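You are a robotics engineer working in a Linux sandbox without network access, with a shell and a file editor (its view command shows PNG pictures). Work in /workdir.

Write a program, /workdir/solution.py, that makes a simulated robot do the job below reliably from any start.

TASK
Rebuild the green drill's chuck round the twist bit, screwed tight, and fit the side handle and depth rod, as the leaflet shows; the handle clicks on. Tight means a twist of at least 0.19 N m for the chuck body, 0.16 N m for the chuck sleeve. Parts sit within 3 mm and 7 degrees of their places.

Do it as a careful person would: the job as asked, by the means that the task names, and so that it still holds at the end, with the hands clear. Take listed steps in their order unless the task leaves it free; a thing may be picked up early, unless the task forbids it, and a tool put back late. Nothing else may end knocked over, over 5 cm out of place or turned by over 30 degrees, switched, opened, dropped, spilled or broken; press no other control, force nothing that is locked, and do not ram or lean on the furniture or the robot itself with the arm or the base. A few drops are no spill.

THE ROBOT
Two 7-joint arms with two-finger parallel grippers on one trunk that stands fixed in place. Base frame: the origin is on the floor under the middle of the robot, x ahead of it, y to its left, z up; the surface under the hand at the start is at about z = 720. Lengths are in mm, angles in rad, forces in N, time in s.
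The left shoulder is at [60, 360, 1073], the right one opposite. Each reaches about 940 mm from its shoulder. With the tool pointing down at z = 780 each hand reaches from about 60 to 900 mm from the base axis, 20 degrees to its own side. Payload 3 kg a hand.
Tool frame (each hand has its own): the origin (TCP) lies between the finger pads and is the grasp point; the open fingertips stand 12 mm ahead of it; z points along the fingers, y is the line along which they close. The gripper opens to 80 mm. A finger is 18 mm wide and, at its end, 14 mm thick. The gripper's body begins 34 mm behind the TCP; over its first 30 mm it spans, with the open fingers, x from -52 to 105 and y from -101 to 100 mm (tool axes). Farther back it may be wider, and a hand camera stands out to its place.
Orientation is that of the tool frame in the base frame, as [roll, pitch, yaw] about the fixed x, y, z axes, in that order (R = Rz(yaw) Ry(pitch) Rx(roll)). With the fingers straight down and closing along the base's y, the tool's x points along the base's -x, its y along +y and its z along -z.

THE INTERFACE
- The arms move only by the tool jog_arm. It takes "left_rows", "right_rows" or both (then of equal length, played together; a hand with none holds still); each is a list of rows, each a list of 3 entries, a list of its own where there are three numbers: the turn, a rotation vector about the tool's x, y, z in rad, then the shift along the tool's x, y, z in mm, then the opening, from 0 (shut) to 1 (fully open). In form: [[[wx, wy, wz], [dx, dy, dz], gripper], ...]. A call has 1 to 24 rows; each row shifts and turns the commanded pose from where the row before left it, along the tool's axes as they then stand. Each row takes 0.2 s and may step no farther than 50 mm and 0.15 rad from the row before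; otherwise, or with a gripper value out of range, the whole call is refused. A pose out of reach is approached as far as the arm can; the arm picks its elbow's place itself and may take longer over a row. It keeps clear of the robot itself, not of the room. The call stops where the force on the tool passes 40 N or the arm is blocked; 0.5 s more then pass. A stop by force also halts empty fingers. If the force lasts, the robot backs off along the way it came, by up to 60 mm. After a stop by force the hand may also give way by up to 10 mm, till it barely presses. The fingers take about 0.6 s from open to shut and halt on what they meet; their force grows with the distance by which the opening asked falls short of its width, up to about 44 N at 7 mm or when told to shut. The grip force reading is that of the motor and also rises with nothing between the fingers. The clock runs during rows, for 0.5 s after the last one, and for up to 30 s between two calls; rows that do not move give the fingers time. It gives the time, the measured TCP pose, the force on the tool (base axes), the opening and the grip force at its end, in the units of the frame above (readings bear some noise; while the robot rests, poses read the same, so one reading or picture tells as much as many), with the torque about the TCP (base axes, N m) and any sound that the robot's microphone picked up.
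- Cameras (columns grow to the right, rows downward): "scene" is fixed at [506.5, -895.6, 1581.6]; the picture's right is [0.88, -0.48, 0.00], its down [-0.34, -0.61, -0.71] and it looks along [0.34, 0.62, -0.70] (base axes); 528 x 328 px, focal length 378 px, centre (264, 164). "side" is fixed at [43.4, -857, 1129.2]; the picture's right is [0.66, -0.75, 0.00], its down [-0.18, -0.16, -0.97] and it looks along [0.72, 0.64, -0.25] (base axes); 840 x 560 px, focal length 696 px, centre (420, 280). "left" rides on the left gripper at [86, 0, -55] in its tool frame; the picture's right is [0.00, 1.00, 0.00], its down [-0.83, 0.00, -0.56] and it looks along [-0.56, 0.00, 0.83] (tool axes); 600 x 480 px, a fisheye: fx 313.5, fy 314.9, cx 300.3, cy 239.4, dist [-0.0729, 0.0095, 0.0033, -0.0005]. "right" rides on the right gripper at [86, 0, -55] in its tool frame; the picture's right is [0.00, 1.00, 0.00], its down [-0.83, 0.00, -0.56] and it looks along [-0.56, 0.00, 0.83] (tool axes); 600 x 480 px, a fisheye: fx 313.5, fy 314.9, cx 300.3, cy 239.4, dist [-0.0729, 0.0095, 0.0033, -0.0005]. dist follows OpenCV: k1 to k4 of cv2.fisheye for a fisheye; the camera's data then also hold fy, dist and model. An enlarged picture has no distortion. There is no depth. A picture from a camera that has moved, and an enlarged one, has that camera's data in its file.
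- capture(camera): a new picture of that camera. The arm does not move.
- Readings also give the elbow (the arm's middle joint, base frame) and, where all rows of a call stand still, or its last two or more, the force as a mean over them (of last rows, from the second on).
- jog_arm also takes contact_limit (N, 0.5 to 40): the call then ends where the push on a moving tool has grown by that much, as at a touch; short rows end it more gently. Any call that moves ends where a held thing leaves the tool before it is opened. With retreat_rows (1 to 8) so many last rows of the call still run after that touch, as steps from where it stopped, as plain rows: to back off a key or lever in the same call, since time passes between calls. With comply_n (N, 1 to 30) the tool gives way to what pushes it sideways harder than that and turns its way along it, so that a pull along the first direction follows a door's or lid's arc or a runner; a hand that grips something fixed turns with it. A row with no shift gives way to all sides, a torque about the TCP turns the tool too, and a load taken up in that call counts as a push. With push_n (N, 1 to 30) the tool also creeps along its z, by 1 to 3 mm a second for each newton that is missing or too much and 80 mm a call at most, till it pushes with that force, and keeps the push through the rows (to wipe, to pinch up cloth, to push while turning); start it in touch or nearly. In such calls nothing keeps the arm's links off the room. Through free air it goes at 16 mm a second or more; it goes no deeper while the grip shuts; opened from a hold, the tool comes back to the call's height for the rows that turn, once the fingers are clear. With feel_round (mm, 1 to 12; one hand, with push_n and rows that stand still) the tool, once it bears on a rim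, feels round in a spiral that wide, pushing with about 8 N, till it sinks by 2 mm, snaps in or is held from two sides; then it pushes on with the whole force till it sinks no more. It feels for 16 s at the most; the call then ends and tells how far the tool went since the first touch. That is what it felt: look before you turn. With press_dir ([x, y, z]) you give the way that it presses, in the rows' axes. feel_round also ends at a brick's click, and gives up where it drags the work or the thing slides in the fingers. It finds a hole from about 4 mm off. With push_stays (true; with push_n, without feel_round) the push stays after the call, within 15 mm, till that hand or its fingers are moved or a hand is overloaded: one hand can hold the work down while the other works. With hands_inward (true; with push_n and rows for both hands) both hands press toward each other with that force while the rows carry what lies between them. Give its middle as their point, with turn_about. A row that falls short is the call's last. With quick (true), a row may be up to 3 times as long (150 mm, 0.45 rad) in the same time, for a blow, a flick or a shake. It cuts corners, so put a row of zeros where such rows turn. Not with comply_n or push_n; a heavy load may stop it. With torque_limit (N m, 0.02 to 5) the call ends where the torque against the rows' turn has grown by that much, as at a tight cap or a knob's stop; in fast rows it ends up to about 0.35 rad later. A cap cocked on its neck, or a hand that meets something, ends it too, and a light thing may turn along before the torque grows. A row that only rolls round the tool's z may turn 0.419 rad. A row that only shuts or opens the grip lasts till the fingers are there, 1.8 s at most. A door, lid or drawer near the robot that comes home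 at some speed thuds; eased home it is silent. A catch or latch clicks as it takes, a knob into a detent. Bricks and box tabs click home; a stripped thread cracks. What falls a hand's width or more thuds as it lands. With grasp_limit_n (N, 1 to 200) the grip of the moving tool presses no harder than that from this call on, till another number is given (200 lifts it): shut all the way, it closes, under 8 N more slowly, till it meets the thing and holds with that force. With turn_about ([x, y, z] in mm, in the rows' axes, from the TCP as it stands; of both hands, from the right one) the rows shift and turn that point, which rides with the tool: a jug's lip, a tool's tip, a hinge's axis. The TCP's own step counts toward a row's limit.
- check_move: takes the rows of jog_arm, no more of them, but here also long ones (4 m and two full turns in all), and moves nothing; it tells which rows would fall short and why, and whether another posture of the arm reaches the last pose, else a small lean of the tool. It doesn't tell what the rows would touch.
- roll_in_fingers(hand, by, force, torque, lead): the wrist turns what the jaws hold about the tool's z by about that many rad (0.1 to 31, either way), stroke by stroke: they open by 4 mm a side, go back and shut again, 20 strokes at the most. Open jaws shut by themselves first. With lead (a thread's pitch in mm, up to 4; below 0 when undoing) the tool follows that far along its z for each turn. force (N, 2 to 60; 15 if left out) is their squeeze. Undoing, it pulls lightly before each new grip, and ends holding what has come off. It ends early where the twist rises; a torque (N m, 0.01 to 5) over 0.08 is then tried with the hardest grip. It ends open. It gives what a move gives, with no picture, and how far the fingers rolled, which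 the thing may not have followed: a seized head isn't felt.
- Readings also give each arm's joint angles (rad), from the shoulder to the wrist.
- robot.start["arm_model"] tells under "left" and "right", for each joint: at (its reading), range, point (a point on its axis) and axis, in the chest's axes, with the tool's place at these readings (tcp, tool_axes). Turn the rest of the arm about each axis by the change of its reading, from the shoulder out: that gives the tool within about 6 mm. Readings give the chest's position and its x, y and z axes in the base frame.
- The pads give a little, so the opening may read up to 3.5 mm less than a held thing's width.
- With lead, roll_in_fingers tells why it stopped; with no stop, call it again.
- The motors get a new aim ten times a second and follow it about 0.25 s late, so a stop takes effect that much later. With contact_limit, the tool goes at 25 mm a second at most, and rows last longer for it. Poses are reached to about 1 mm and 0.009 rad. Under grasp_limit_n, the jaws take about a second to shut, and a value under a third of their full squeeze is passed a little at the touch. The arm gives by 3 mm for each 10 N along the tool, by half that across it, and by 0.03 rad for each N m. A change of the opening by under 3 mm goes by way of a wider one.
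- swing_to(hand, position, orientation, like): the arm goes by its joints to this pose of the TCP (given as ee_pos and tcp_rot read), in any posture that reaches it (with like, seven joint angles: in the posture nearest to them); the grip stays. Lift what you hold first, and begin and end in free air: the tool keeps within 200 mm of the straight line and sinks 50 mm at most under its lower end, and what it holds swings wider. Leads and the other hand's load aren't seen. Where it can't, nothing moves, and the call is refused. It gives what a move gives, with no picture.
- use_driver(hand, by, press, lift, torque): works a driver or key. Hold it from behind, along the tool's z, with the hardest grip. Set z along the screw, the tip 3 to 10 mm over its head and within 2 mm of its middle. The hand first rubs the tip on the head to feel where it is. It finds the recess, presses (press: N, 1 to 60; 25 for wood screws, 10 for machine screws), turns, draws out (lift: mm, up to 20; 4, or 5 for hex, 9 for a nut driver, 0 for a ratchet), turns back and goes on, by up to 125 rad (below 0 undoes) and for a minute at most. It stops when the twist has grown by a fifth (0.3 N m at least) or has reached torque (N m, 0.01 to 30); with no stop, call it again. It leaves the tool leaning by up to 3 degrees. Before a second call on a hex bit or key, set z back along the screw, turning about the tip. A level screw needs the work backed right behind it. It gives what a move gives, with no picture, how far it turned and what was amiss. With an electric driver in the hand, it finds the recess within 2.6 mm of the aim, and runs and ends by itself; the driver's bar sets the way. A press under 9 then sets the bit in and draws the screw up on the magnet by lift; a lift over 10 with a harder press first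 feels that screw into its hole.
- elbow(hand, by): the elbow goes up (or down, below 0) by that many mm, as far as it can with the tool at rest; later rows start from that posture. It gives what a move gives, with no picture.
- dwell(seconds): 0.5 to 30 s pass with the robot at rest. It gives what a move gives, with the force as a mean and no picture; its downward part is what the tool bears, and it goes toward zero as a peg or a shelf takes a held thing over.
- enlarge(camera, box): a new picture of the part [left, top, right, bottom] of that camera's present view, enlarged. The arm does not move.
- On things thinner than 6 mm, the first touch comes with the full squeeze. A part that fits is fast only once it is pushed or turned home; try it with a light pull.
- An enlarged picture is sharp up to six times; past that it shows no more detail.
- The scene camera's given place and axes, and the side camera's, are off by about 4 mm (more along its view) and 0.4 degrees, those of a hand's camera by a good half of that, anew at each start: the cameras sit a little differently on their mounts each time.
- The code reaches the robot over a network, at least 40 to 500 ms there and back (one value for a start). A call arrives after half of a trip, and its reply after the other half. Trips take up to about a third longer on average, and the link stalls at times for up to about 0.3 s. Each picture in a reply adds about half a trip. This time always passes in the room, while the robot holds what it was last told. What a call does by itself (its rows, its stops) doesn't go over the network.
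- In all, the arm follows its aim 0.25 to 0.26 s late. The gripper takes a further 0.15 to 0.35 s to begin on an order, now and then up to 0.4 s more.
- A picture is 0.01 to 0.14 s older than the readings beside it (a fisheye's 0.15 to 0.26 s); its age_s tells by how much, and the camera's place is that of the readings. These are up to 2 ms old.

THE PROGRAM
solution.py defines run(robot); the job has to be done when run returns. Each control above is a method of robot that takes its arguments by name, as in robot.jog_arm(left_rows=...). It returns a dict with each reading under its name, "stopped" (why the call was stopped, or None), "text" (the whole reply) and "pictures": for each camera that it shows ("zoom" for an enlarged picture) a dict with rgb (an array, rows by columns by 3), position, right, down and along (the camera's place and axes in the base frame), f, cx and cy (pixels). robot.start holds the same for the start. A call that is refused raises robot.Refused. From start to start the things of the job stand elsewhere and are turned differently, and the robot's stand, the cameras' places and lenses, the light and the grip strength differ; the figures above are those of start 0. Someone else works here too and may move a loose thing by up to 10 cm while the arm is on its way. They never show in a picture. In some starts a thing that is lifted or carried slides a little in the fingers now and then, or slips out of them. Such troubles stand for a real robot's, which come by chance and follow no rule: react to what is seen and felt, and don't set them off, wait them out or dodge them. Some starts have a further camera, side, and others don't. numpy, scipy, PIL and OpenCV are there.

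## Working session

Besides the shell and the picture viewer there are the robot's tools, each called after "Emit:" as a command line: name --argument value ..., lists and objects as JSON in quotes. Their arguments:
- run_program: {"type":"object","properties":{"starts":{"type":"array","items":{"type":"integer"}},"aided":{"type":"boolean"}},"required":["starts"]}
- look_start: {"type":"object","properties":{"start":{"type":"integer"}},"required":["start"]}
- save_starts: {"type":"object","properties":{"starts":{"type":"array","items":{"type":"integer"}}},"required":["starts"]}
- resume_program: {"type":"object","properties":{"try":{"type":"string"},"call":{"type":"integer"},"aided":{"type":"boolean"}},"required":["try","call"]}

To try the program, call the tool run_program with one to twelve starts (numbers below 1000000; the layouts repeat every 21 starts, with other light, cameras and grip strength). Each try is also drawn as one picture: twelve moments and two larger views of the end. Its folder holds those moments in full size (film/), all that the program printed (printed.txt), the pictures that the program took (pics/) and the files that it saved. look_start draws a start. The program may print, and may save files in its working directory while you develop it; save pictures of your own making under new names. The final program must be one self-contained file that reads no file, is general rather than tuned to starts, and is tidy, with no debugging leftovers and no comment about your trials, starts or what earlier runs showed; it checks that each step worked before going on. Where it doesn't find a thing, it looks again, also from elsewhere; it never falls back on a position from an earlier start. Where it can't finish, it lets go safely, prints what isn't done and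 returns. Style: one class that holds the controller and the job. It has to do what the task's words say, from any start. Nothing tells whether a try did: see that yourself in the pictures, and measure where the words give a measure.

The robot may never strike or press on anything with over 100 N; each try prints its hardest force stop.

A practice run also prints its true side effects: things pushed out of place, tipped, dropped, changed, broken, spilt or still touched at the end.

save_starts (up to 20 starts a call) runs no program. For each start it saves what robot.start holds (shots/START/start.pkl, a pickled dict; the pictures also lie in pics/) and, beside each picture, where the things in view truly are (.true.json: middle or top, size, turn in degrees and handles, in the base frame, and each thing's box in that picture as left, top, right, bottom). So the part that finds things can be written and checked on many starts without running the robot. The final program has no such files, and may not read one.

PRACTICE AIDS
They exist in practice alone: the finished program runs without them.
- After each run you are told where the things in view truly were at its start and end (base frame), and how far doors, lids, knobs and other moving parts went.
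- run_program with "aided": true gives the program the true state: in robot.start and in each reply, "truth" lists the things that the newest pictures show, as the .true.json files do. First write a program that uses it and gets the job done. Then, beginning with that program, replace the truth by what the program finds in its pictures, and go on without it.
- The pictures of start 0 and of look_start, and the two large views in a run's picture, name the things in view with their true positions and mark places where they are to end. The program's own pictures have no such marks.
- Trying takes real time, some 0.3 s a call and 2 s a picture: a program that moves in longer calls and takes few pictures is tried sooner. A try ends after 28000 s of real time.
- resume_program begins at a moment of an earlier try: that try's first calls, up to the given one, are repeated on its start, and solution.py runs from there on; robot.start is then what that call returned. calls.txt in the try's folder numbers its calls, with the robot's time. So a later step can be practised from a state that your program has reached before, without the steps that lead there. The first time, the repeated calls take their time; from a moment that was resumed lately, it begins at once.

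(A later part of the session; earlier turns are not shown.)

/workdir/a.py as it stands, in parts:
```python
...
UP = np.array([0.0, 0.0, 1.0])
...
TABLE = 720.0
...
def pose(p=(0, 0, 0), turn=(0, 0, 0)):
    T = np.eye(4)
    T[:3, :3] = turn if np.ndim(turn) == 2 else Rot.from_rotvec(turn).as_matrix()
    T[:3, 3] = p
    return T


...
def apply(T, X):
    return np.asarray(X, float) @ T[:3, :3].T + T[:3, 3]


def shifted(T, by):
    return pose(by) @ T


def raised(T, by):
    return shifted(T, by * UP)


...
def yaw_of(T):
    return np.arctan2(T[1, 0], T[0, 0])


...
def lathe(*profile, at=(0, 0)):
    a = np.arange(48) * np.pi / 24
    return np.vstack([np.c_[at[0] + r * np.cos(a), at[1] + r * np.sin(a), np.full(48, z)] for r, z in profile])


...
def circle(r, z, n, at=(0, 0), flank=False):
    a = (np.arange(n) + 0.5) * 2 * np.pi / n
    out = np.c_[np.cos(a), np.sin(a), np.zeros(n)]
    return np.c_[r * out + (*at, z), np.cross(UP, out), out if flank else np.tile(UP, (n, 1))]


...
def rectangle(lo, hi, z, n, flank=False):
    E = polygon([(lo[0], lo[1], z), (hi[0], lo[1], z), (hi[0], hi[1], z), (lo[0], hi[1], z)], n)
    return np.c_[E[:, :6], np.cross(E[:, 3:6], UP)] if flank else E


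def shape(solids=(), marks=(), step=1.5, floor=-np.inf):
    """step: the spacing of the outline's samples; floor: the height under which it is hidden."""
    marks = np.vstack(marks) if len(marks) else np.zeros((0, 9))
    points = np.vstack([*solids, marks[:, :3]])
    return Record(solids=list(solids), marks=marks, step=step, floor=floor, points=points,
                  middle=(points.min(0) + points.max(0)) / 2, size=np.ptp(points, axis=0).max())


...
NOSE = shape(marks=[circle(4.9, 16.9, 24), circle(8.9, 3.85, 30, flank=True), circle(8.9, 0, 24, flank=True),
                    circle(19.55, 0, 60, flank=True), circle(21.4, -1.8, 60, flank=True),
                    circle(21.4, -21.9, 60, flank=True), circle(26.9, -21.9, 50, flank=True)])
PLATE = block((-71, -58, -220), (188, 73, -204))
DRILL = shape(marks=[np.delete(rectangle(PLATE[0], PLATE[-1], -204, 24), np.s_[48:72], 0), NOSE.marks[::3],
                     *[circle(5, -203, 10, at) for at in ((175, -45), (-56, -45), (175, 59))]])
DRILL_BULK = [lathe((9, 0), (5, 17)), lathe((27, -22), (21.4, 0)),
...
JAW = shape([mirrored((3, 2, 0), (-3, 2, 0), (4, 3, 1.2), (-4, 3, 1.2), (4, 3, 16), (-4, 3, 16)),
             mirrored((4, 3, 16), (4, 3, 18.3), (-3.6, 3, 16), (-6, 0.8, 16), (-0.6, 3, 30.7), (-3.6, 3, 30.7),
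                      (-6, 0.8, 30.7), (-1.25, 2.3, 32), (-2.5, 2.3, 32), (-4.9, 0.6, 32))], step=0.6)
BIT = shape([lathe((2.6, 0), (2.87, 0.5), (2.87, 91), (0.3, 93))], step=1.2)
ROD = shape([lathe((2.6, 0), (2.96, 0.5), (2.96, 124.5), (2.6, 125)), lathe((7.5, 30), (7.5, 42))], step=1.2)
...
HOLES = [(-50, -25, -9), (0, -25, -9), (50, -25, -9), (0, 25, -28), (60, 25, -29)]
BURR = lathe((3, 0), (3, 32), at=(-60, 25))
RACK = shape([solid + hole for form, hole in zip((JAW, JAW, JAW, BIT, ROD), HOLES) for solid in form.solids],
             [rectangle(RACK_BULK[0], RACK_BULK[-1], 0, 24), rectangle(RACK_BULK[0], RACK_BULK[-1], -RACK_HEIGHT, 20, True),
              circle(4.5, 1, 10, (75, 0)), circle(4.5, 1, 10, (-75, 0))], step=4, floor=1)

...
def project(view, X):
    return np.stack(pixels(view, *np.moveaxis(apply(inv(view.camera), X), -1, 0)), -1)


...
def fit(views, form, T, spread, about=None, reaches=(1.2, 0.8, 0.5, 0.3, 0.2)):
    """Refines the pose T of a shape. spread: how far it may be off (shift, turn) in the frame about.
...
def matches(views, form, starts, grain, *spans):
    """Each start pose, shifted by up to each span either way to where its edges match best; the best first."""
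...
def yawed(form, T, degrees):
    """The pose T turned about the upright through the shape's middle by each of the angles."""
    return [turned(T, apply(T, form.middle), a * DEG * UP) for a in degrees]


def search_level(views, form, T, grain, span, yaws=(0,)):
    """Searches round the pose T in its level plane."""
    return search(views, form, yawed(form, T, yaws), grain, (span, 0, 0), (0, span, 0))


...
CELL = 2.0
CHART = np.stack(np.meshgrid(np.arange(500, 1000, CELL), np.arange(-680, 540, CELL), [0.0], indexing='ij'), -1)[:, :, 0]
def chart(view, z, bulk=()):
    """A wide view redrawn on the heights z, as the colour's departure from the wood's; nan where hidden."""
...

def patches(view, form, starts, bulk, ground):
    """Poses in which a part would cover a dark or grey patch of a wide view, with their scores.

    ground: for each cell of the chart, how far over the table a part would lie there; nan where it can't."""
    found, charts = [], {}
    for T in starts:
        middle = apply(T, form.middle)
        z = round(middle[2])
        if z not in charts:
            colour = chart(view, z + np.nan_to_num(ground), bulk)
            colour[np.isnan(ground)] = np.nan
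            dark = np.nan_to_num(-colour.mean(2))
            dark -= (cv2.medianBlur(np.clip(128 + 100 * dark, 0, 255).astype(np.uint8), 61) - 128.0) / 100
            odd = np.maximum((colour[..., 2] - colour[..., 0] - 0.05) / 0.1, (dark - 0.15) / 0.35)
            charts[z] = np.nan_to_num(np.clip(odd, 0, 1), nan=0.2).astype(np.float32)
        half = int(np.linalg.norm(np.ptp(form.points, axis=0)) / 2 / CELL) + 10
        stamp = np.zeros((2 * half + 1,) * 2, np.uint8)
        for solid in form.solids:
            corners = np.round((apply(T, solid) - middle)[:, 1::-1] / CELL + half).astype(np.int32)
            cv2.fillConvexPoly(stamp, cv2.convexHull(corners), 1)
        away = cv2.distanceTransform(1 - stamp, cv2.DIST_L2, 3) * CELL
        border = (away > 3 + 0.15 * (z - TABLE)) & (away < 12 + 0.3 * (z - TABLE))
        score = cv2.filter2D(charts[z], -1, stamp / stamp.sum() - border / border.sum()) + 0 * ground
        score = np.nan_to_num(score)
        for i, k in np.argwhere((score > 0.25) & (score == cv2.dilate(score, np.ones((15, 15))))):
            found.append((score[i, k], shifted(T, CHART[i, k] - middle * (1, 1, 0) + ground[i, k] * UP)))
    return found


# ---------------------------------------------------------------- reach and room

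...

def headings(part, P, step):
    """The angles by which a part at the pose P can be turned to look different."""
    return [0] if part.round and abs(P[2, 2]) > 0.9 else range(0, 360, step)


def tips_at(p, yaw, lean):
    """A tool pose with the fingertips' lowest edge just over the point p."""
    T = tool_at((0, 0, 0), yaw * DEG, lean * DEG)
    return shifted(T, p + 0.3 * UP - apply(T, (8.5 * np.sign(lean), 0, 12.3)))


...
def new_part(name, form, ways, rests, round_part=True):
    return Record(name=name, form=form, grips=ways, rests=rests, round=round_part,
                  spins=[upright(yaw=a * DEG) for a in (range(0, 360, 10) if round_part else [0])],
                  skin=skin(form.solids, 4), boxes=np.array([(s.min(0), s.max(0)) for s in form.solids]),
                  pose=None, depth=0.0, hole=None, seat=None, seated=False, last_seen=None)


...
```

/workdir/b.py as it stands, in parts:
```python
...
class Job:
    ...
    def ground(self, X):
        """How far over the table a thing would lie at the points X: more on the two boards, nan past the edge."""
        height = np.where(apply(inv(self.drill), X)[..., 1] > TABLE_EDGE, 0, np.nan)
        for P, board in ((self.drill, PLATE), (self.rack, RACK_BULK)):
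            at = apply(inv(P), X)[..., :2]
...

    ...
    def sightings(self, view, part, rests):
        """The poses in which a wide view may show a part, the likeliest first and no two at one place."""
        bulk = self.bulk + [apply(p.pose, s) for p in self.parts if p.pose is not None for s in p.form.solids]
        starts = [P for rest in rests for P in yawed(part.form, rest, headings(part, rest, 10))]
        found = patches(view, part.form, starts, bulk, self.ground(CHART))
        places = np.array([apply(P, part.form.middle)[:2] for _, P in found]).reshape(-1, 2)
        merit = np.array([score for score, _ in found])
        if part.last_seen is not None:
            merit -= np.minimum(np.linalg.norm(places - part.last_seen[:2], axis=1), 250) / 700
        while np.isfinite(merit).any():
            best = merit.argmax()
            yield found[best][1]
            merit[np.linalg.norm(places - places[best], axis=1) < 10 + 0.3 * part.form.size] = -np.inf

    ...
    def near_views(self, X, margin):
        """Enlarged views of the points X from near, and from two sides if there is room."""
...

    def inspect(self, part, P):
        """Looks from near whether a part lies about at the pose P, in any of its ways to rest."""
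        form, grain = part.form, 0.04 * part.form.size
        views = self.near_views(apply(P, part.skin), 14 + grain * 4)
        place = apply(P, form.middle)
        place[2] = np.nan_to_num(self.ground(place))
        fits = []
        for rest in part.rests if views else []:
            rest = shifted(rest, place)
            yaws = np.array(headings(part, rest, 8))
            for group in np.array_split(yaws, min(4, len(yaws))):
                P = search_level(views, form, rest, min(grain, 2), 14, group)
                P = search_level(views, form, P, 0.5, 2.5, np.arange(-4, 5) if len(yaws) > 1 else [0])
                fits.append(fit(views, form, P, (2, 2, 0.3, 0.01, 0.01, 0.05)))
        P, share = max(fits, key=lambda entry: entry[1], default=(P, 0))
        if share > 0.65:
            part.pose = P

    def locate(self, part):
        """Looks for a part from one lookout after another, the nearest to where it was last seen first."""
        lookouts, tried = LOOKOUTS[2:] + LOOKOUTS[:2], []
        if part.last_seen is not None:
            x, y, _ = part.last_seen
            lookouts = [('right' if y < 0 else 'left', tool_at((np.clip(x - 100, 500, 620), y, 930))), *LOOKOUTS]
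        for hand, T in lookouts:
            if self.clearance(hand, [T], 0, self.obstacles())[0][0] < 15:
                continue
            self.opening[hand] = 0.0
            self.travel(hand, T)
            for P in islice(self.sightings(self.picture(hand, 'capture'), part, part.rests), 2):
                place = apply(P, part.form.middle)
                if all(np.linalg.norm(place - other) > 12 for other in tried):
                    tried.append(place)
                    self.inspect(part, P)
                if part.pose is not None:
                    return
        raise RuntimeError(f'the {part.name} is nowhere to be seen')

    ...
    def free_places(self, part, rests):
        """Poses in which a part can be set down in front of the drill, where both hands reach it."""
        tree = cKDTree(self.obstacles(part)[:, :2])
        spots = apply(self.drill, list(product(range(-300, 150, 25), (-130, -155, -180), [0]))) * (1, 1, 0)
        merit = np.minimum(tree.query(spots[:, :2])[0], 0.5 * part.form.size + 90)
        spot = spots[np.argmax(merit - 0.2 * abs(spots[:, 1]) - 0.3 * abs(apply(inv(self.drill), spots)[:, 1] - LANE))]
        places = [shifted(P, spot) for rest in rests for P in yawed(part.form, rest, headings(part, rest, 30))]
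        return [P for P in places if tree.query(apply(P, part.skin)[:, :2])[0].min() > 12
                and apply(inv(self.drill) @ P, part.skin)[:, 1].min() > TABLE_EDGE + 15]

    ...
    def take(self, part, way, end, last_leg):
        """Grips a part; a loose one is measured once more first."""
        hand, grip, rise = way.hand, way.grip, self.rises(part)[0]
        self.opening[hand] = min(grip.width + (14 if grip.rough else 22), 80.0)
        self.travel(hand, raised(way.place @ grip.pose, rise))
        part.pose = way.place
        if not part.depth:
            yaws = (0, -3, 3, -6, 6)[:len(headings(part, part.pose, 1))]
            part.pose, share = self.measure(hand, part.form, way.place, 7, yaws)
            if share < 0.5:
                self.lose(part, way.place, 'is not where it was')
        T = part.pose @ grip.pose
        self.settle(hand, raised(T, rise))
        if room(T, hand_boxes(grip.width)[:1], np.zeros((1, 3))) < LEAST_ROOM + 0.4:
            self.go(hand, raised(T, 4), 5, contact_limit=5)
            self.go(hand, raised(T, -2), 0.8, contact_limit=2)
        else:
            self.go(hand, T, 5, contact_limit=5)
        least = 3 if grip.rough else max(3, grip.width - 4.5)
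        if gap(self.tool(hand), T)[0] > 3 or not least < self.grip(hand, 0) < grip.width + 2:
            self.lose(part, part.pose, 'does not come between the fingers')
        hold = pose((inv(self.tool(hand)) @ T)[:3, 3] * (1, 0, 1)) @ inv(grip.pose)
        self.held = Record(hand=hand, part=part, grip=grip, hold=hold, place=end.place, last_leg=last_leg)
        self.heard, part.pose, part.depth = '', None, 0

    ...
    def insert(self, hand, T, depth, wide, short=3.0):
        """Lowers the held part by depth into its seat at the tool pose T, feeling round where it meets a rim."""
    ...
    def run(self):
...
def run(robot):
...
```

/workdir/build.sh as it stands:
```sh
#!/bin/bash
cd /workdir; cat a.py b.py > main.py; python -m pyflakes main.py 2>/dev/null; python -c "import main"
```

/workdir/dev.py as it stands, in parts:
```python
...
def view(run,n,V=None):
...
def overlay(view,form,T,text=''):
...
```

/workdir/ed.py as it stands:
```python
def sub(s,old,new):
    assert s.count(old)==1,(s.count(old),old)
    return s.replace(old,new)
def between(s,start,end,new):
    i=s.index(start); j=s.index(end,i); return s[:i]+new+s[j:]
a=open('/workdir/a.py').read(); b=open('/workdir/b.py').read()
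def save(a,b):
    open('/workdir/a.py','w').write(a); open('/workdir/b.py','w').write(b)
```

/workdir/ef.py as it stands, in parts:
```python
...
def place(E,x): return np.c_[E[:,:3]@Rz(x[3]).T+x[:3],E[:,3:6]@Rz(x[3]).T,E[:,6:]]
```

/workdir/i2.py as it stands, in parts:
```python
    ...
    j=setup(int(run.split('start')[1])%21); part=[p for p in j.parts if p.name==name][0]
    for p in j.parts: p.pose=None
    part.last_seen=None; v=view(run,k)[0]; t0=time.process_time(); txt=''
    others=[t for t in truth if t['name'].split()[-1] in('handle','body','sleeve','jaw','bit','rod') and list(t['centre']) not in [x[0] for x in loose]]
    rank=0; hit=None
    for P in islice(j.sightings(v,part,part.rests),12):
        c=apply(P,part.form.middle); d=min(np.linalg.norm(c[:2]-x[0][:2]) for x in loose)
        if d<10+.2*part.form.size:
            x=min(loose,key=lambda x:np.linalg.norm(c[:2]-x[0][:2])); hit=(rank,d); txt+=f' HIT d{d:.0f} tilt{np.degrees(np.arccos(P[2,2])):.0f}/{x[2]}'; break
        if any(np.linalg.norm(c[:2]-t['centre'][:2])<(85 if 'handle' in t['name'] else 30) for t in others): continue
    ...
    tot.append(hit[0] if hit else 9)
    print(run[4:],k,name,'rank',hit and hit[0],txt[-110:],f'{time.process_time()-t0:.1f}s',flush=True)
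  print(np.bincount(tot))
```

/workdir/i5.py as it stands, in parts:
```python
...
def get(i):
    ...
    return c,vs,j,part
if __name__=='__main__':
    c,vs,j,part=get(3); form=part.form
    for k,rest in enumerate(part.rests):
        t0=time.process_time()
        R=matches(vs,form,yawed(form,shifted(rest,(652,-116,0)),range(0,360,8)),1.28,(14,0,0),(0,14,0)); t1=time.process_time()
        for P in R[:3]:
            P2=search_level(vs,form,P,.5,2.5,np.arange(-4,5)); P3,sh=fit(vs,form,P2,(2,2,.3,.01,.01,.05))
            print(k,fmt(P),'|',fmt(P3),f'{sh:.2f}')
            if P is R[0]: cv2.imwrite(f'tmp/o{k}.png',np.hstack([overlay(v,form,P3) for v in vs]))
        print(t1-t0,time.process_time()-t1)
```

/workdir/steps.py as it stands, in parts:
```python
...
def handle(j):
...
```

View /workdir/tmp/o0.png

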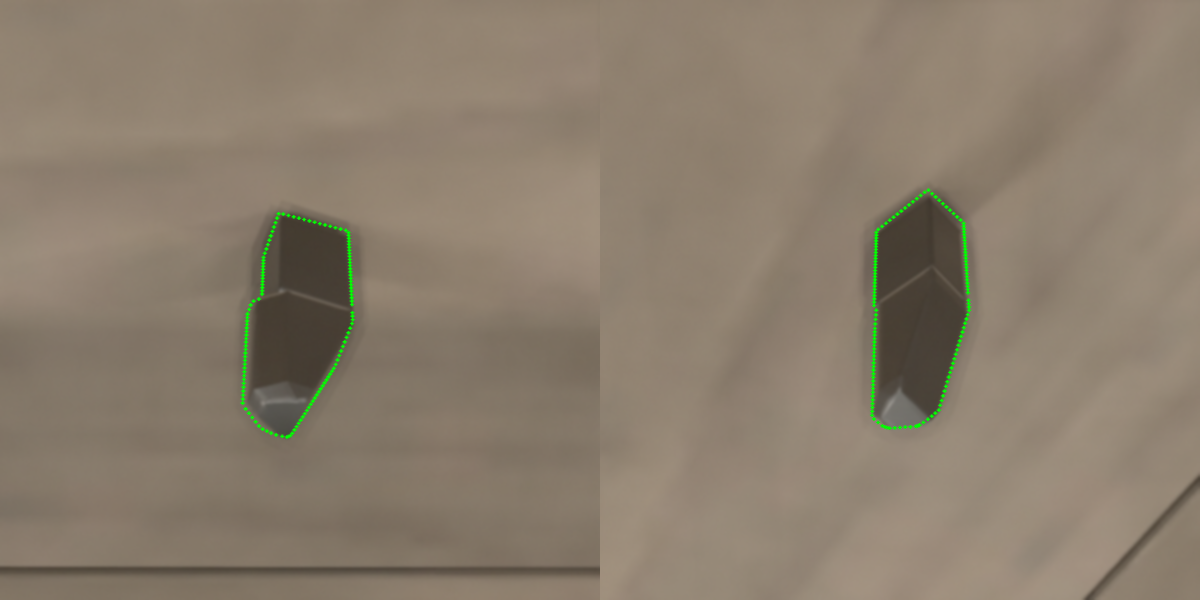

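```bash
cd /workdir && cat > tmp/e.py <<'EOF'
import sys; sys.path.insert(0,'/workdir')
from ed import *
a=between(a,"def patches(view","# ---------------------------------------------------------------- reach and room",'''def unlike_wood(colour, shade=0.0):
    """How surely a colour, given as its departure from the wood's, is that of steel or black plastic."""
    grey = colour[..., 2] - colour[..., 0]
    return np.clip(np.maximum((grey - 0.05) / 0.1, (3 * grey - colour.mean(-1) - shade - 0.25) / 0.4), 0, 1)


def patches(view, form, starts, bulk, ground):
    """Poses in which a part would cover a dark or grey patch of a wide view, with their scores.

    ground: for each cell of the chart, how far over the table a part would lie there; nan where it can't."""
    found, charts = [], {}
    for T in starts:
        middle = apply(T, form.middle)
        z = round(middle[2])
        if z not in charts:
            colour = chart(view, z + np.nan_to_num(ground), bulk)
            colour[np.isnan(ground)] = np.nan
            shade = cv2.medianBlur(np.clip(128 - 100 * np.nan_to_num(colour.mean(2)), 0, 255).astype(np.uint8), 61)
            charts[z] = np.nan_to_num(unlike_wood(colour, (shade - 128.0) / 100), nan=0.2).astype(np.float32)
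        half = int(np.linalg.norm(np.ptp(form.points, axis=0)) / 2 / CELL) + 10
        stamp = np.zeros((2 * half + 1,) * 2, np.uint8)
        for solid in form.solids:
            corners = np.round((apply(T, solid) - middle)[:, 1::-1] / CELL + half).astype(np.int32)
            cv2.fillConvexPoly(stamp, cv2.convexHull(corners), 1)
        away = cv2.distanceTransform(1 - stamp, cv2.DIST_L2, 3) * CELL
        border = (away > 3 + 0.15 * (z - TABLE)) & (away < 12 + 0.3 * (z - TABLE))
        score = cv2.filter2D(charts[z], -1, stamp / stamp.sum() - border / border.sum()) * ~np.isnan(ground)
        for i, k in np.argwhere((score > 0.25) & (score == cv2.dilate(score, np.ones((15, 15))))):
            found.append((score[i, k], shifted(T, CHART[i, k] - middle * (1, 1, 0) + ground[i, k] * UP)))
    return found


def colours_along(views, P, first, last):
    """The departure from each view's usual colour along a stretch of the z axis of the pose P."""
    X = apply(P, np.linspace(first * UP, last * UP, 60))
    return np.array([cv2.remap(view.log, np.float32(project(view, X)[None] - 0.5), None, cv2.INTER_LINEAR,
                               borderMode=cv2.BORDER_REPLICATE)[0] - np.median(view.log[::8, ::8], (0, 1)) for view in views])


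def recognise(views, part, place):
    """The pose in which near views show a part resting about on that place, and how well it is borne out."""
    form, fits = part.form, []
    starts = [P for rest in part.rests for P in yawed(form, shifted(rest, place - TABLE * UP), headings(part, rest, 0.5))]
    for P in matches(views, form, starts, 2, (16, 0, 0), (0, 16, 0))[:5]:
        P = search_level(views, form, P, 0.6, 2.4, np.linspace(-0.3, 0.3, 5)[:len(headings(part, P))] * part.notch)
        seen, share = fit(views, form, P, (2, 2, 0.3, 0, 0, 0.05), reaches=(1.2, 0.8, 0.6, 0.6))
        if form in (BIT, ROD) and unlike_wood(colours_along(views, seen, 0, form.size)).mean() < 0.3:
            share = 0.0
        fits.append((raised(seen, (P - seen)[2, 3]), share))
    P, share = max(fits, key=lambda entry: entry[1])
    if form is BIT:
        shank, flutes = (abs(np.diff(colours_along(views, P, *ends), axis=1)).mean() for ends in ((4, 30), (63, 89)))
        P = yawed(form, P, [180 * (shank > flutes)])[0]
    return P, share


''')
a=sub(a,"form in (BIT, ROD)","(form is BIT or form is ROD)")
a=between(a,"def headings(","def tips_at",'''def headings(part, P, notches=1.0):
    """The angles in degrees, so many notches apart, by which a part at the pose P can be turned to look different."""
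    return [0] if part.round and abs(P[2, 2]) > 0.9 else np.arange(0, 360, notches * part.notch)


''')
a=sub(a,"""    return Record(name=name, form=form, grips=ways, rests=rests, round=round_part,
""","""    return Record(name=name, form=form, grips=ways, rests=rests, round=round_part, notch=24 if form.size < 60 else 6,
""")
b=sub(b,"headings(part, rest, 10))]\n        found","headings(part, rest))]\n        found")
b=sub(b,"for P in yawed(part.form, rest, headings(part, rest, 30))]","for P in yawed(part.form, rest, headings(part, rest, 30 / part.notch))]")
b=sub(b,"len(headings(part, part.pose, 1))","len(headings(part, part.pose))")
b=between(b,"    def inspect(self","    def locate(self",'''    def inspect(self, part, P):
        """Looks from near whether a part lies about at the pose P, in any of its ways to rest."""
        views = self.near_views(apply(P, part.skin), 20)
        if views:
            P, share = recognise(views, part, np.r_[apply(P, part.form.middle)[:2], apply(P, part.skin)[:, 2].min()])
            part.pose = P if share > 0.55 else None

''')
b=sub(b,"""        bulk = self.bulk + [apply(p.pose, s) for p in self.parts if p.pose is not None for s in p.form.solids]
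""","""        bulk = self.bulk + [apply(p.pose, s) for p in self.parts if p.pose is not None for s in p.form.solids]
        bulk += [apply(self.drill, lathe((7, -203), at=at)) for at in PLATE_SCREWS]
        bulk += [apply(self.rack, lathe((6.5, 0), at=at[:2])) for at in HOLES + RACK_SCREWS]
""")
a=sub(a,"""DRILL = shape(marks=[np.delete(rectangle(PLATE[0], PLATE[-1], -204, 24), np.s_[48:72], 0), NOSE.marks[::3],
                     *[circle(5, -203, 10, at) for at in ((175, -45), (-56, -45), (175, 59))]])""","""PLATE_SCREWS = [(175, -45), (-56, -45), (175, 59), (-56, 59)]
DRILL = shape(marks=[np.delete(rectangle(PLATE[0], PLATE[-1], -204, 24), np.s_[48:72], 0), NOSE.marks[::3],
                     *[circle(5, -203, 10, at) for at in PLATE_SCREWS[:3]]])""")
a=sub(a,"BURR = lathe","RACK_SCREWS = [(75, 0), (-75, 0)]\nBURR = lathe")
a=sub(a,"circle(4.5, 1, 10, (75, 0)), circle(4.5, 1, 10, (-75, 0))]","*[circle(4.5, 1, 10, at) for at in RACK_SCREWS]]")
save(a,b)
EOF
python tmp/e.py && ./build.sh && python - <<'EOF'
s=open('/workdir/i2.py').read()
s=s.replace("    for p in j.parts: p.pose=None\n","""    for p in j.parts:
        if p.pose is not None and (p is part or not p.depth or not any(np.linalg.norm(apply(p.pose,p.form.middle)-t['centre'])<8 for t in truth)): p.pose=None
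    for p in j.jaws:
        if p is not part and p.pose is None:
            for h in HOLES[:3]:
                if any(np.linalg.norm(apply(j.rack@pose(h),JAW.middle)-t['centre'])<8 for t in truth): j.bulk+=[apply(j.rack@pose(h),s) for s in JAW.solids]
    if any('handle' in t['name'] and t['centre'][2]>900 for t in truth): j.handle.pose=j.drill@pose((0,0,-21.6)); j.bulk.append(apply(j.drill,lathe((22,0),(22,60))))
""").replace("np.arccos(P[2,2])","np.arccos(min(1,P[2,2]))")
s=s.replace("    print(run[4:],k,name","    if not hit or hit[0] or hit[1]>8: print(run[4:],k,name")
open('/workdir/i2.py','w').write(s)
EOF
(python i2.py 019_start{0,1,2,3,7,13} > tmp/i2.txt 2>&1 &) ; cat >> i5.py <<'EOF'
EOF
python - <<'EOF'
s=open('/workdir/i5.py').read()
s=s[:s.index("if __name__")]+'''if __name__=='__main__':
  for i in (map(int,sys.argv[1:]) if sys.argv[1:] else range(len(C))):
    c,vs,j,part=get(i); t=c['t']; place=c['aim'].copy(); place[2]=TABLE+np.nan_to_num(j.ground(place))
    true=t and np.linalg.norm(place[:2]-t['centre'][:2])<20
    if not sys.argv[1:] and not true and i%3: continue
    t0=time.process_time(); P,sh=recognise(vs,part,place); m=apply(P,part.form.middle)
    print(i,c['run'][4:],c['form'],'TRUE' if true else 'none',f'{sh:.2f}',m.round(1),'yaw%.0f'%np.degrees(yaw_of(P)),'axis',P[:3,2],true and (t['centre'],t['yaw'],t['tilt']),f'{time.process_time()-t0:.1f}s',flush=True)
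    if sys.argv[1:]: cv2.imwrite(f'tmp/o{i}.png',np.hstack([cv2.resize(overlay(v,part.form,P),(480,480)) for v in vs]))
'''
open('/workdir/i5.py','w').write(s)
EOF
timeout 570 python i5.py; cat tmp/i2.txt
```

```text
0 start0 BODY TRUE 0.83 [ 802.6 -440.2  736.5] yaw-7 axis [0. 0. 1.] ([803.0, -440.0, 736.0], 166.0, 0) 1.9s
1 start0 BODY TRUE 0.89 [ 651.6 -125.   736.5] yaw-8 axis [0. 0. 1.] ([652.0, -125.0, 736.0], 177.0, 0) 1.9s
2 start0 JAW TRUE 0.83 [646.5  -9.  736. ] yaw-4 axis [0. 0. 1.] ([646.0, -8.0, 736.0], 13.0, 0) 3.9s
3 start0 JAW TRUE 0.81 [ 652.  -114.5  736. ] yaw50 axis [0. 0. 1.] ([652.0, -114.0, 736.0], 69.0, 0) 4.0s
6 start0 JAW TRUE 0.81 [ 652.8 -114.5  736. ] yaw61 axis [0. 0. 1.] ([652.0, -114.0, 736.0], 69.0, 0) 4.0s
7 start0 JAW TRUE 0.86 [ 652.4 -114.   736. ] yaw84 axis [0. 0. 1.] ([652.0, -114.0, 736.0], 69.0, 0) 3.9s
9 start0 JAW TRUE 0.81 [ 652.2 -114.2  736. ] yaw84 axis [0. 0. 1.] ([652.0, -114.0, 736.0], 69.0, 0) 4.0s
10 start0 JAW TRUE 0.85 [ 652.1 -114.5  736. ] yaw69 axis [0. 0. 1.] ([652.0, -114.0, 736.0], 69.0, 0) 4.0s
11 start0 JAW TRUE 0.90 [629.3  86.3 725. ] yaw-1 axis [-0.99  0.01  0.13] ([629.0, 86.0, 725.0], -1.0, 83) 3.8s
12 start0 JAW TRUE 0.68 [631.   86.2 723. ] yaw-82 axis [-0.99 -0.13  0.  ] ([630.0, 87.0, 725.0], -1.0, 83) 3.9s
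13 start0 JAW TRUE 0.71 [648.   15.7 723. ] yaw-81 axis [-0.99 -0.15  0.  ] ([648.0, 16.0, 725.0], 1.0, 83) 3.9s
14 start0 JAW TRUE 0.85 [636.   31.3 725. ] yaw116 axis [-0.45  0.9   0.  ] ([636.0, 30.0, 725.0], -63.0, 83) 3.8s
15 start0 JAW TRUE 0.90 [639.8 -76.7 725. ] yaw-113 axis [-0.39 -0.92  0.  ] ([640.0, -76.0, 725.0], 67.0, 90) 3.9s
18 start0 BIT none 0.00 [531.4 265.8 722.9] yaw90 axis [ 0. -1.  0.] False 2.9s
21 start0 BIT none 0.48 [ 858.4 -264.2  722.9] yaw89 axis [-0.01 -1.    0.  ] False 2.7s
24 start0 BIT none 0.00 [ 721.2 -271.3  722.9] yaw-90 axis [0. 1. 0.] False 2.8s
25 start0 SLEEVE TRUE 0.88 [ 701.9 -510.6  738. ] yaw-7 axis [0. 0. 1.] ([702.0, -511.0, 738.0], -21.0, 0) 1.6s
27 start1 BODY TRUE 0.89 [655.1 -36.9 736.5] yaw-7 axis [0. 0. 1.] ([655.0, -37.0, 736.0], 65.0, 0) 1.7s
28 start1 BODY TRUE 0.92 [700.6  48.5 736.5] yaw-6 axis [0. 0. 1.] ([701.0, 48.0, 736.0], 13.0, 0) 1.8s
29 start1 JAW TRUE 0.96 [641.9 244.1 723. ] yaw-173 axis [-0.13  0.99  0.  ] ([642.0, 244.0, 723.0], -173.0, 90) 3.8s
30 start1 JAW TRUE 0.90 [642.1 244.6 723. ] yaw-172 axis [-0.14  0.99  0.  ] ([642.0, 244.0, 723.0], -173.0, 90) 3.7s
33 start1 JAW none 0.57 [714.6 -40.6 741. ] yaw-90 axis [ 0.01 -1.    0.  ] False 3.6s
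36 start1 JAW none 0.37 [728.4  16.6 741. ] yaw-135 axis [-0.71 -0.71  0.  ] False 3.8s
39 start1 JAW none 0.41 [730.4  31.8 741. ] yaw-52 axis [-0.61  0.78  0.13] False 3.6s
42 start1 JAW none 0.51 [751.5  41.1 725. ] yaw-179 axis [-1.   -0.01  0.  ] False 3.7s
44 start1 BIT TRUE 0.75 [659.1 220.6 722.9] yaw5 axis [-1.   -0.08  0.  ] ([656.0, 220.0, 723.0], 96.0, 90) 2.7s
45 start1 BIT none 0.00 [743.5 -43.9 738.9] yaw144 axis [ 0.81 -0.58  0.  ] False 3.0s
48 start1 BIT none 0.43 [ 857.7 -164.3  722.9] yaw90 axis [ 0.01 -1.    0.  ] False 3.1s
51 start1 BIT none 0.53 [805.  320.3 722.9] yaw179 axis [ 1.   -0.01  0.  ] False 2.8s
53 start2 JAW TRUE 0.94 [653.1  21.9 736. ] yaw180 axis [0. 0. 1.] ([653.0, 22.0, 736.0], -180.0, 0) 4.1s
54 start2 JAW none 0.42 [712.9 -76.1 739. ] yaw178 axis [0.03 1.   0.  ] False 3.8s
57 start2 JAW none 0.54 [756.1 -62.5 725. ] yaw0 axis [1. 0. 0.] False 3.6s
60 start2 JAW none 0.56 [722.7 -76.  725. ] yaw87 axis [-0.05 -0.99  0.13] False 3.9s
63 start2 JAW none 0.52 [707.3   4.  725. ] yaw91 axis [-0.02  1.    0.  ] False 3.9s
65 start2 JAW TRUE 0.84 [611.6  57.3 723. ] yaw51 axis [-0.78  0.63  0.  ] ([612.0, 57.0, 723.0], 51.0, 90) 4.0s
66 start2 JAW TRUE 0.89 [638.3   9.5 723. ] yaw-42 axis [-0.66 -0.75  0.  ] ([638.0, 10.0, 723.0], -42.0, 90) 3.8s
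68 start2 BIT TRUE 0.66 [ 676.4 -179.3  722.9] yaw114 axis [ 0.41 -0.91  0.  ] ([677.0, -179.0, 723.0], 24.0, 90) 2.3s
69 start2 BIT TRUE 0.75 [636.3 158.1 722.9] yaw145 axis [ 0.82 -0.57  0.  ] ([638.0, 157.0, 723.0], 56.0, 90) 2.5s
70 start3 HANDLE TRUE 0.42 [664.5 -76.3 735. ] yaw-84 axis [0. 0. 1.] ([652.0, -76.0, 753.0], -92.0, 17) 6.5s
72 start3 HANDLE none 0.34 [ 646.9 -153.6  735. ] yaw65 axis [0. 0. 1.] False 7.3s
75 start3 HANDLE none 0.45 [660.2 -76.6 735. ] yaw-87 axis [0. 0. 1.] False 6.4s
78 start3 HANDLE none 0.33 [ 701.4 -154.5  735. ] yaw-28 axis [0. 0. 1.] False 7.0s
79 start3 BODY TRUE 0.50 [ 655.8 -158.2  737.6] yaw-13 axis [ 0.96 -0.21 -0.17] ([656.0, -159.0, 736.0], -32.0, 0) 1.8s
81 start3 BODY none 0.53 [ 656.6 -163.7  737.6] yaw-115 axis [-0.42 -0.89 -0.17] False 1.8s
84 start3 BODY TRUE 0.53 [ 653.9 -163.6  737.6] yaw-116 axis [-0.43 -0.89 -0.17] ([656.0, -159.0, 736.0], -32.0, 0) 1.7s
87 start7 HANDLE TRUE 0.83 [702.9 183.4 735. ] yaw-87 axis [0. 0. 1.] ([703.0, 183.0, 735.0], -87.0, 0) 7.5s
88 start7 HANDLE TRUE 0.50 [649.5 142.4 735. ] yaw61 axis [0. 0. 1.] ([649.0, 141.0, 734.0], 61.0, 165) 6.8s
90 start7 HANDLE none 0.35 [704.6 206.6 735. ] yaw-133 axis [0. 0. 1.] False 6.6s
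93 start7 HANDLE none 0.44 [640.1 126.  735. ] yaw61 axis [0. 0. 1.] False 7.1s
95 start7 JAW TRUE 0.97 [655.5  -2.9 736. ] yaw178 axis [0. 0. 1.] ([655.0, -3.0, 736.0], 178.0, 0) 3.5s
96 start7 JAW TRUE 0.97 [678.1 -40.  736. ] yaw-107 axis [0. 0. 1.] ([678.0, -40.0, 736.0], -105.0, 0) 3.6s
97 start7 JAW TRUE 0.90 [618.4 -14.9 723. ] yaw65 axis [ 0.91 -0.42  0.  ] ([618.0, -16.0, 725.0], 150.0, 83) 3.7s
98 start7 SLEEVE TRUE 0.92 [ 662.6 -104.   738. ] yaw-8 axis [0. 0. 1.] ([663.0, -104.0, 738.0], 53.0, 0) 1.6s
99 start7 SLEEVE none 0.27 [618.5  78.1 741.3] yaw150 axis [ 0.87 -0.5   0.  ] False 1.6s
102 start7 SLEEVE none 0.32 [820.1 125.7 741.3] yaw-85 axis [-0.09  1.    0.  ] False 1.6s
105 start7 SLEEVE none 0.26 [614.   73.  741.3] yaw-25 axis [-0.9   0.43  0.  ] False 1.8s
108 start7 SLEEVE none 0.48 [ 811.1 -199.6  757.3] yaw142 axis [ 0.79 -0.61  0.  ] False 1.6s
110 start13 JAW TRUE 0.92 [649.7  72.2 736. ] yaw-3 axis [0. 0. 1.] ([650.0, 72.0, 736.0], -1.0, 0) 3.6s
111 start13 JAW TRUE 0.93 [ 684.3 -108.4  723. ] yaw-10 axis [-0.17 -0.99  0.  ] ([684.0, -109.0, 723.0], -10.0, 90) 3.4s
112 start13 JAW TRUE 0.86 [630.3 114.7 723. ] yaw-118 axis [-0.89  0.46  0.  ] ([630.0, 115.0, 723.0], -118.0, 90) 4.0s
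113 start13 JAW TRUE 0.86 [649.1  69.5 736. ] yaw92 axis [0. 0. 1.] ([649.0, 70.0, 736.0], 94.0, 0) 4.0s
114 start13 SLEEVE TRUE 0.76 [ 744.6 -410.6  738. ] yaw-7 axis [0. 0. 1.] ([745.0, -411.0, 738.0], -129.0, 0) 1.1s
start0 201 chuck jaw rank 0  HIT d11 tilt90/0 1.9s
start0 231 chuck jaw rank 0  HIT d9 tilt0/0 1.6s
start0 235 chuck jaw rank 2  [ 962. -680.] [ 928. -670.] HIT d12 tilt0/0 1.6s
start1 189 chuck jaw rank 0  HIT d10 tilt0/90 1.7s
start1 253 chuck jaw rank 1  [638. 226.] HIT d3 tilt90/90 1.7s
start1 289 chuck jaw rank None .] [ 858. -136.] [ 860. -156.] [ 540. -228.] [996.  12.] [536. -68.] [ 540. -290.] [ 928. -350.] [ 926. -370.] 1.8s
start1 305 chuck jaw rank 0  HIT d13 tilt0/90 1.6s
start1 325 chuck jaw rank None  [ 918. -376.] [ 918. -436.] [ 924. -310.] [ 646. -138.] [ 934. -424.] [ 940. -290.] [998.   4.] [ 942. -138.] 1.7s
start1 377 twist bit rank 3  [ 950. -178.] [960. -60.] [ 954. -116.] HIT d17 tilt90/90 1.1s
start1 398 twist bit rank None -118.] [956. -58.] [ 532. -280.] [ 938. -252.] [ 944. -188.] [984.   8.] [860. -96.] [ 934. -294.] [862. -28.] 1.1s
start1 428 twist bit rank None .] [960. -56.] [ 952. -156.] [ 956. -106.] [ 946. -210.] [988.   2.] [ 772. -220.] [ 648. -124.] [ 942. -434.] 1.1s
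start2 136 chuck jaw rank 1  [ 746. -314.] HIT d3 tilt0/0 1.7s
start2 266 chuck jaw rank None   20.] [ 930. -622.] [ 954. -656.] [ 968. -672.] [604. 480.] [ 822. -420.] [718.  20.] [810.  20.] [658. 506.] 1.6s
start2 283 chuck jaw rank None 26.] [ 942. -558.] [ 928. -540.] [ 930. -576.] [ 930. -510.] [826. 490.] [806. 520.] [ 944. -600.] [790. 494.] 1.6s
start3 69 side handle rank 0  HIT d16 tilt0/17 2.1s
start3 82 side handle rank 0  HIT d37 tilt0/17 2.0s
start3 95 side handle rank 0  HIT d13 tilt0/17 1.9s
start3 108 side handle rank 0  HIT d10 tilt0/17 2.0s
start3 128 side handle rank 0  HIT d46 tilt0/17 1.9s
start3 140 side handle rank 0  HIT d18 tilt0/17 2.2s
start3 155 side handle rank 0  HIT d10 tilt0/17 2.0s
start3 183 chuck body rank 1  [ 672. -174.] HIT d13 tilt0/0 0.6s
start3 193 chuck body rank 0  HIT d9 tilt0/0 0.7s
start3 207 chuck body rank None  [ 648. -182.] [852. -74.] [534. 140.] [532. 228.] 0.6s
start3 217 chuck body rank 0  HIT d11 tilt0/0 0.7s
start3 228 chuck body rank 2  [654.  10.] [ 674. -184.] HIT d6 tilt100/0 0.6s
start7 135 side handle rank 0  HIT d27 tilt0/165 2.1s
start7 163 side handle rank None  [ 714. -352.] [ 666. -296.] [ 642. -378.] [ 780. -412.] [ 816. -344.] 2.2s
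start13 265 chuck sleeve rank 0  HIT d9 tilt90/0 0.5s
[63  3  2  1  0  0  0  0  0  8]
```

```bash
cd /workdir && cat > tmp/e.py <<'EOF'
import sys; sys.path.insert(0,'/workdir')
from ed import *
a=between(a,"def colours_along(","# ---------------------------------------------------------------- reach and room",'''def colours(views, X):
    """The departure from each view's usual colour at the points X."""
    return np.array([cv2.remap(view.log, np.float32(project(view, X)[None] - 0.5), None, cv2.INTER_LINEAR,
                               borderMode=cv2.BORDER_REPLICATE)[0] - np.median(view.log[::8, ::8], (0, 1)) for view in views])


def recognise(views, part, place):
    """The pose in which near views show a part resting about on that place, and how well it is borne out."""
    form, fits = part.form, []
    for notches, grain, span in ((1, 2, 16), (1 / 3, 0.7, 2.8)):
        starts = [P for rest in part.rests
                  for P in yawed(form, shifted(rest, place - TABLE * UP), headings(part, rest, notches))]
        found = matches(views, form, starts, grain, (span, 0, 0), (0, span, 0))
        place = np.r_[apply(found[0], form.middle)[:2], place[2]]
    for P in found[:6]:
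        seen, share = fit(views, form, P, (2, 2, 0.3, 0, 0, 0.1), reaches=(1.2, 0.8, 0.5, 0.45))
        fits.append((raised(seen, (P - seen)[2, 3]), share))
    P, share = max(fits, key=lambda entry: entry[1])
    if form is BIT:
        shank, flutes = (abs(np.diff(colours(views, apply(P, np.outer(np.arange(z, z + 26, 0.5), UP))), axis=1)).mean()
                         for z in (4, 63))
        P = yawed(form, P, [180 * (shank > flutes)])[0]
    return P, share


''')
save(a,b)
s=open('/workdir/i5.py').read()
s=s.replace("f'{sh:.2f}',m","f'{sh:.2f} odd{unlike_wood(colours(vs,apply(P,part.skin))).mean():.2f}',m").replace("and i%3: continue","and i%3 or c['form']=='HANDLE' and not sys.argv[1:]: continue")
open('/workdir/i5.py','w').write(s)
EOF
python tmp/e.py && ./build.sh && timeout 570 python i5.py
```

```text
0 start0 BODY TRUE 0.77 odd0.97 [ 802.5 -440.2  736.5] yaw-0 axis [0. 0. 1.] ([803.0, -440.0, 736.0], 166.0, 0) 2.1s
1 start0 BODY TRUE 0.73 odd0.94 [ 651.6 -125.   736.5] yaw2 axis [0. 0. 1.] ([652.0, -125.0, 736.0], 177.0, 0) 1.8s
2 start0 JAW TRUE 0.88 odd0.68 [646.4  -8.8 736. ] yaw2 axis [0. 0. 1.] ([646.0, -8.0, 736.0], 13.0, 0) 4.0s
3 start0 JAW TRUE 0.73 odd0.83 [ 652.  -113.9  736. ] yaw91 axis [0. 0. 1.] ([652.0, -114.0, 736.0], 69.0, 0) 4.5s
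6 start0 JAW TRUE 0.76 odd0.76 [ 652.3 -114.5  736. ] yaw59 axis [0. 0. 1.] ([652.0, -114.0, 736.0], 69.0, 0) 4.2s
7 start0 JAW TRUE 0.74 odd0.82 [ 652.4 -114.6  736. ] yaw47 axis [0. 0. 1.] ([652.0, -114.0, 736.0], 69.0, 0) 3.7s
9 start0 JAW TRUE 0.75 odd0.85 [ 652.2 -114.2  736. ] yaw85 axis [0. 0. 1.] ([652.0, -114.0, 736.0], 69.0, 0) 5.2s
10 start0 JAW TRUE 0.80 odd0.75 [ 652.1 -114.5  736. ] yaw68 axis [0. 0. 1.] ([652.0, -114.0, 736.0], 69.0, 0) 4.8s
11 start0 JAW TRUE 0.74 odd0.93 [630.   86.2 725. ] yaw180 axis [ 0.99 -0.01  0.13] ([629.0, 86.0, 725.0], -1.0, 83) 4.3s
12 start0 JAW TRUE 0.85 odd0.94 [630.6  86.6 725. ] yaw-1 axis [-0.99  0.02  0.13] ([630.0, 87.0, 725.0], -1.0, 83) 4.9s
13 start0 JAW TRUE 0.78 odd0.90 [648.   16.3 725. ] yaw-179 axis [0.99 0.02 0.13] ([648.0, 16.0, 725.0], 1.0, 83) 4.6s
14 start0 JAW TRUE 0.88 odd0.91 [636.5  30.4 725. ] yaw-63 axis [-0.44  0.89  0.13] ([636.0, 30.0, 725.0], -63.0, 83) 4.7s
15 start0 JAW TRUE 0.88 odd0.86 [639.8 -76.7 725. ] yaw-113 axis [-0.39 -0.92  0.  ] ([640.0, -76.0, 725.0], 67.0, 90) 4.6s
18 start0 BIT none 0.48 odd0.00 [531.4 265.9 722.9] yaw90 axis [ 0. -1.  0.] False 3.0s
21 start0 BIT none 0.49 odd0.32 [ 858.2 -262.8  722.9] yaw91 axis [ 0.01 -1.    0.  ] False 3.2s
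24 start0 BIT none 0.68 odd0.10 [ 721.2 -271.2  722.9] yaw90 axis [-0. -1.  0.] False 3.5s
25 start0 SLEEVE TRUE 0.82 odd0.96 [ 701.9 -510.6  738. ] yaw1 axis [0. 0. 1.] ([702.0, -511.0, 738.0], -21.0, 0) 1.7s
27 start1 BODY TRUE 0.83 odd0.90 [655.1 -36.9 736.5] yaw-0 axis [0. 0. 1.] ([655.0, -37.0, 736.0], 65.0, 0) 1.8s
28 start1 BODY TRUE 0.86 odd0.91 [700.6  48.5 736.5] yaw1 axis [0. 0. 1.] ([701.0, 48.0, 736.0], 13.0, 0) 1.6s
29 start1 JAW TRUE 0.78 odd0.84 [642.2 245.5 723. ] yaw-175 axis [-0.09  1.    0.  ] ([642.0, 244.0, 723.0], -173.0, 90) 4.0s
30 start1 JAW TRUE 0.78 odd0.82 [642.  245.5 723. ] yaw-174 axis [-0.1   0.99  0.  ] ([642.0, 244.0, 723.0], -173.0, 90) 4.5s
33 start1 JAW none 0.49 odd0.01 [715.5 -39.6 739. ] yaw-179 axis [ 0.01 -1.    0.  ] False 3.9s
36 start1 JAW none 0.32 odd0.24 [731.2  16.8 741. ] yaw-126 axis [0.59 0.8  0.13] False 4.7s
39 start1 JAW none 0.49 odd0.06 [736.5  35.3 739. ] yaw-91 axis [ 1.   -0.01  0.  ] False 4.4s
42 start1 JAW none 0.42 odd0.12 [736.9  41.1 725. ] yaw-180 axis [0.99 0.   0.13] False 4.5s
44 start1 BIT TRUE 0.78 odd0.88 [655.4 220.3 722.9] yaw5 axis [-1.   -0.08  0.  ] ([656.0, 220.0, 723.0], 96.0, 90) 3.5s
45 start1 BIT none 0.19 odd0.20 [742.6 -41.3 738.9] yaw142 axis [ 0.79 -0.62  0.  ] False 3.7s
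48 start1 BIT none 0.66 odd0.55 [ 858.6 -161.7  722.9] yaw-90 axis [0. 1. 0.] False 3.7s
51 start1 BIT none 0.61 odd0.64 [803.3 319.9 722.9] yaw-180 axis [1.   0.01 0.  ] False 3.6s
53 start2 JAW TRUE 0.91 odd0.72 [653.1  21.9 736. ] yaw180 axis [0. 0. 1.] ([653.0, 22.0, 736.0], -180.0, 0) 5.1s
54 start2 JAW none 0.33 odd0.26 [728.4 -67.  741. ] yaw-44 axis [-0.71  0.69  0.13] False 4.9s
57 start2 JAW none 0.43 odd0.10 [760.6 -62.4 725. ] yaw0 axis [1.   0.01 0.  ] False 4.8s
60 start2 JAW none 0.46 odd0.05 [722.6 -75.8 725. ] yaw-88 axis [ 0.03 -1.    0.  ] False 4.8s
63 start2 JAW none 0.47 odd0.06 [707.3   4.2 725. ] yaw91 axis [-0.01  1.    0.  ] False 5.0s
65 start2 JAW TRUE 0.79 odd0.95 [611.7  57.6 723. ] yaw50 axis [-0.76  0.65  0.  ] ([612.0, 57.0, 723.0], 51.0, 90) 5.1s
66 start2 JAW TRUE 0.82 odd0.93 [637.8   9.7 723. ] yaw-43 axis [-0.69 -0.73  0.  ] ([638.0, 10.0, 723.0], -42.0, 90) 4.9s
68 start2 BIT TRUE 0.71 odd0.82 [ 677.1 -180.   722.9] yaw115 axis [ 0.43 -0.9   0.  ] ([677.0, -179.0, 723.0], 24.0, 90) 3.6s
69 start2 BIT TRUE 0.78 odd0.84 [637.9 157.1 722.9] yaw145 axis [ 0.82 -0.58  0.  ] ([638.0, 157.0, 723.0], 56.0, 90) 3.4s
79 start3 BODY TRUE 0.39 odd0.87 [ 653.1 -156.7  737.6] yaw-144 axis [-0.79 -0.59 -0.17] ([656.0, -159.0, 736.0], -32.0, 0) 1.8s
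81 start3 BODY none 0.59 odd0.96 [ 656.6 -159.   736.5] yaw3 axis [0. 0. 1.] False 1.8s
84 start3 BODY TRUE 0.41 odd0.87 [ 651.7 -161.2  737.6] yaw-143 axis [-0.79 -0.59 -0.17] ([656.0, -159.0, 736.0], -32.0, 0) 2.2s
95 start7 JAW TRUE 0.79 odd0.80 [655.5  -2.9 736. ] yaw178 axis [0. 0. 1.] ([655.0, -3.0, 736.0], 178.0, 0) 4.7s
96 start7 JAW TRUE 0.85 odd0.78 [678.1 -40.  736. ] yaw-106 axis [0. 0. 1.] ([678.0, -40.0, 736.0], -105.0, 0) 4.7s
97 start7 JAW TRUE 0.76 odd0.80 [618.3 -15.3 723. ] yaw68 axis [ 0.93 -0.38  0.  ] ([618.0, -16.0, 725.0], 150.0, 83) 4.6s
98 start7 SLEEVE TRUE 0.90 odd0.93 [ 662.6 -104.   738. ] yaw-1 axis [0. 0. 1.] ([663.0, -104.0, 738.0], 53.0, 0) 1.7s
99 start7 SLEEVE none 0.22 odd0.63 [616.5  74.9 741.3] yaw154 axis [ 0.9  -0.44  0.  ] False 1.7s
102 start7 SLEEVE none 0.44 odd0.14 [814.6 126.6 741.3] yaw-165 axis [0.97 0.26 0.  ] False 1.8s
105 start7 SLEEVE none 0.21 odd0.54 [614.1  72.9 741.3] yaw-26 axis [-0.9   0.44  0.  ] False 1.8s
108 start7 SLEEVE none 0.30 odd0.24 [ 826.8 -218.1  757.3] yaw123 axis [ 0.54 -0.84  0.  ] False 1.8s
110 start13 JAW TRUE 0.85 odd0.69 [649.7  72.3 736. ] yaw-2 axis [0. 0. 1.] ([650.0, 72.0, 736.0], -1.0, 0) 3.9s
111 start13 JAW TRUE 0.76 odd0.87 [ 684.2 -108.5  723. ] yaw-10 axis [-0.17 -0.98  0.  ] ([684.0, -109.0, 723.0], -10.0, 90) 4.8s
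112 start13 JAW TRUE 0.74 odd0.96 [630.3 114.7 723. ] yaw-118 axis [-0.89  0.46  0.  ] ([630.0, 115.0, 723.0], -118.0, 90) 4.5s
113 start13 JAW TRUE 0.83 odd0.67 [649.1  69.5 736. ] yaw92 axis [0. 0. 1.] ([649.0, 70.0, 736.0], 94.0, 0) 4.6s
114 start13 SLEEVE TRUE 0.69 odd0.94 [ 744.6 -410.6  738. ] yaw1 axis [0. 0. 1.] ([745.0, -411.0, 738.0], -129.0, 0) 1.7s
```

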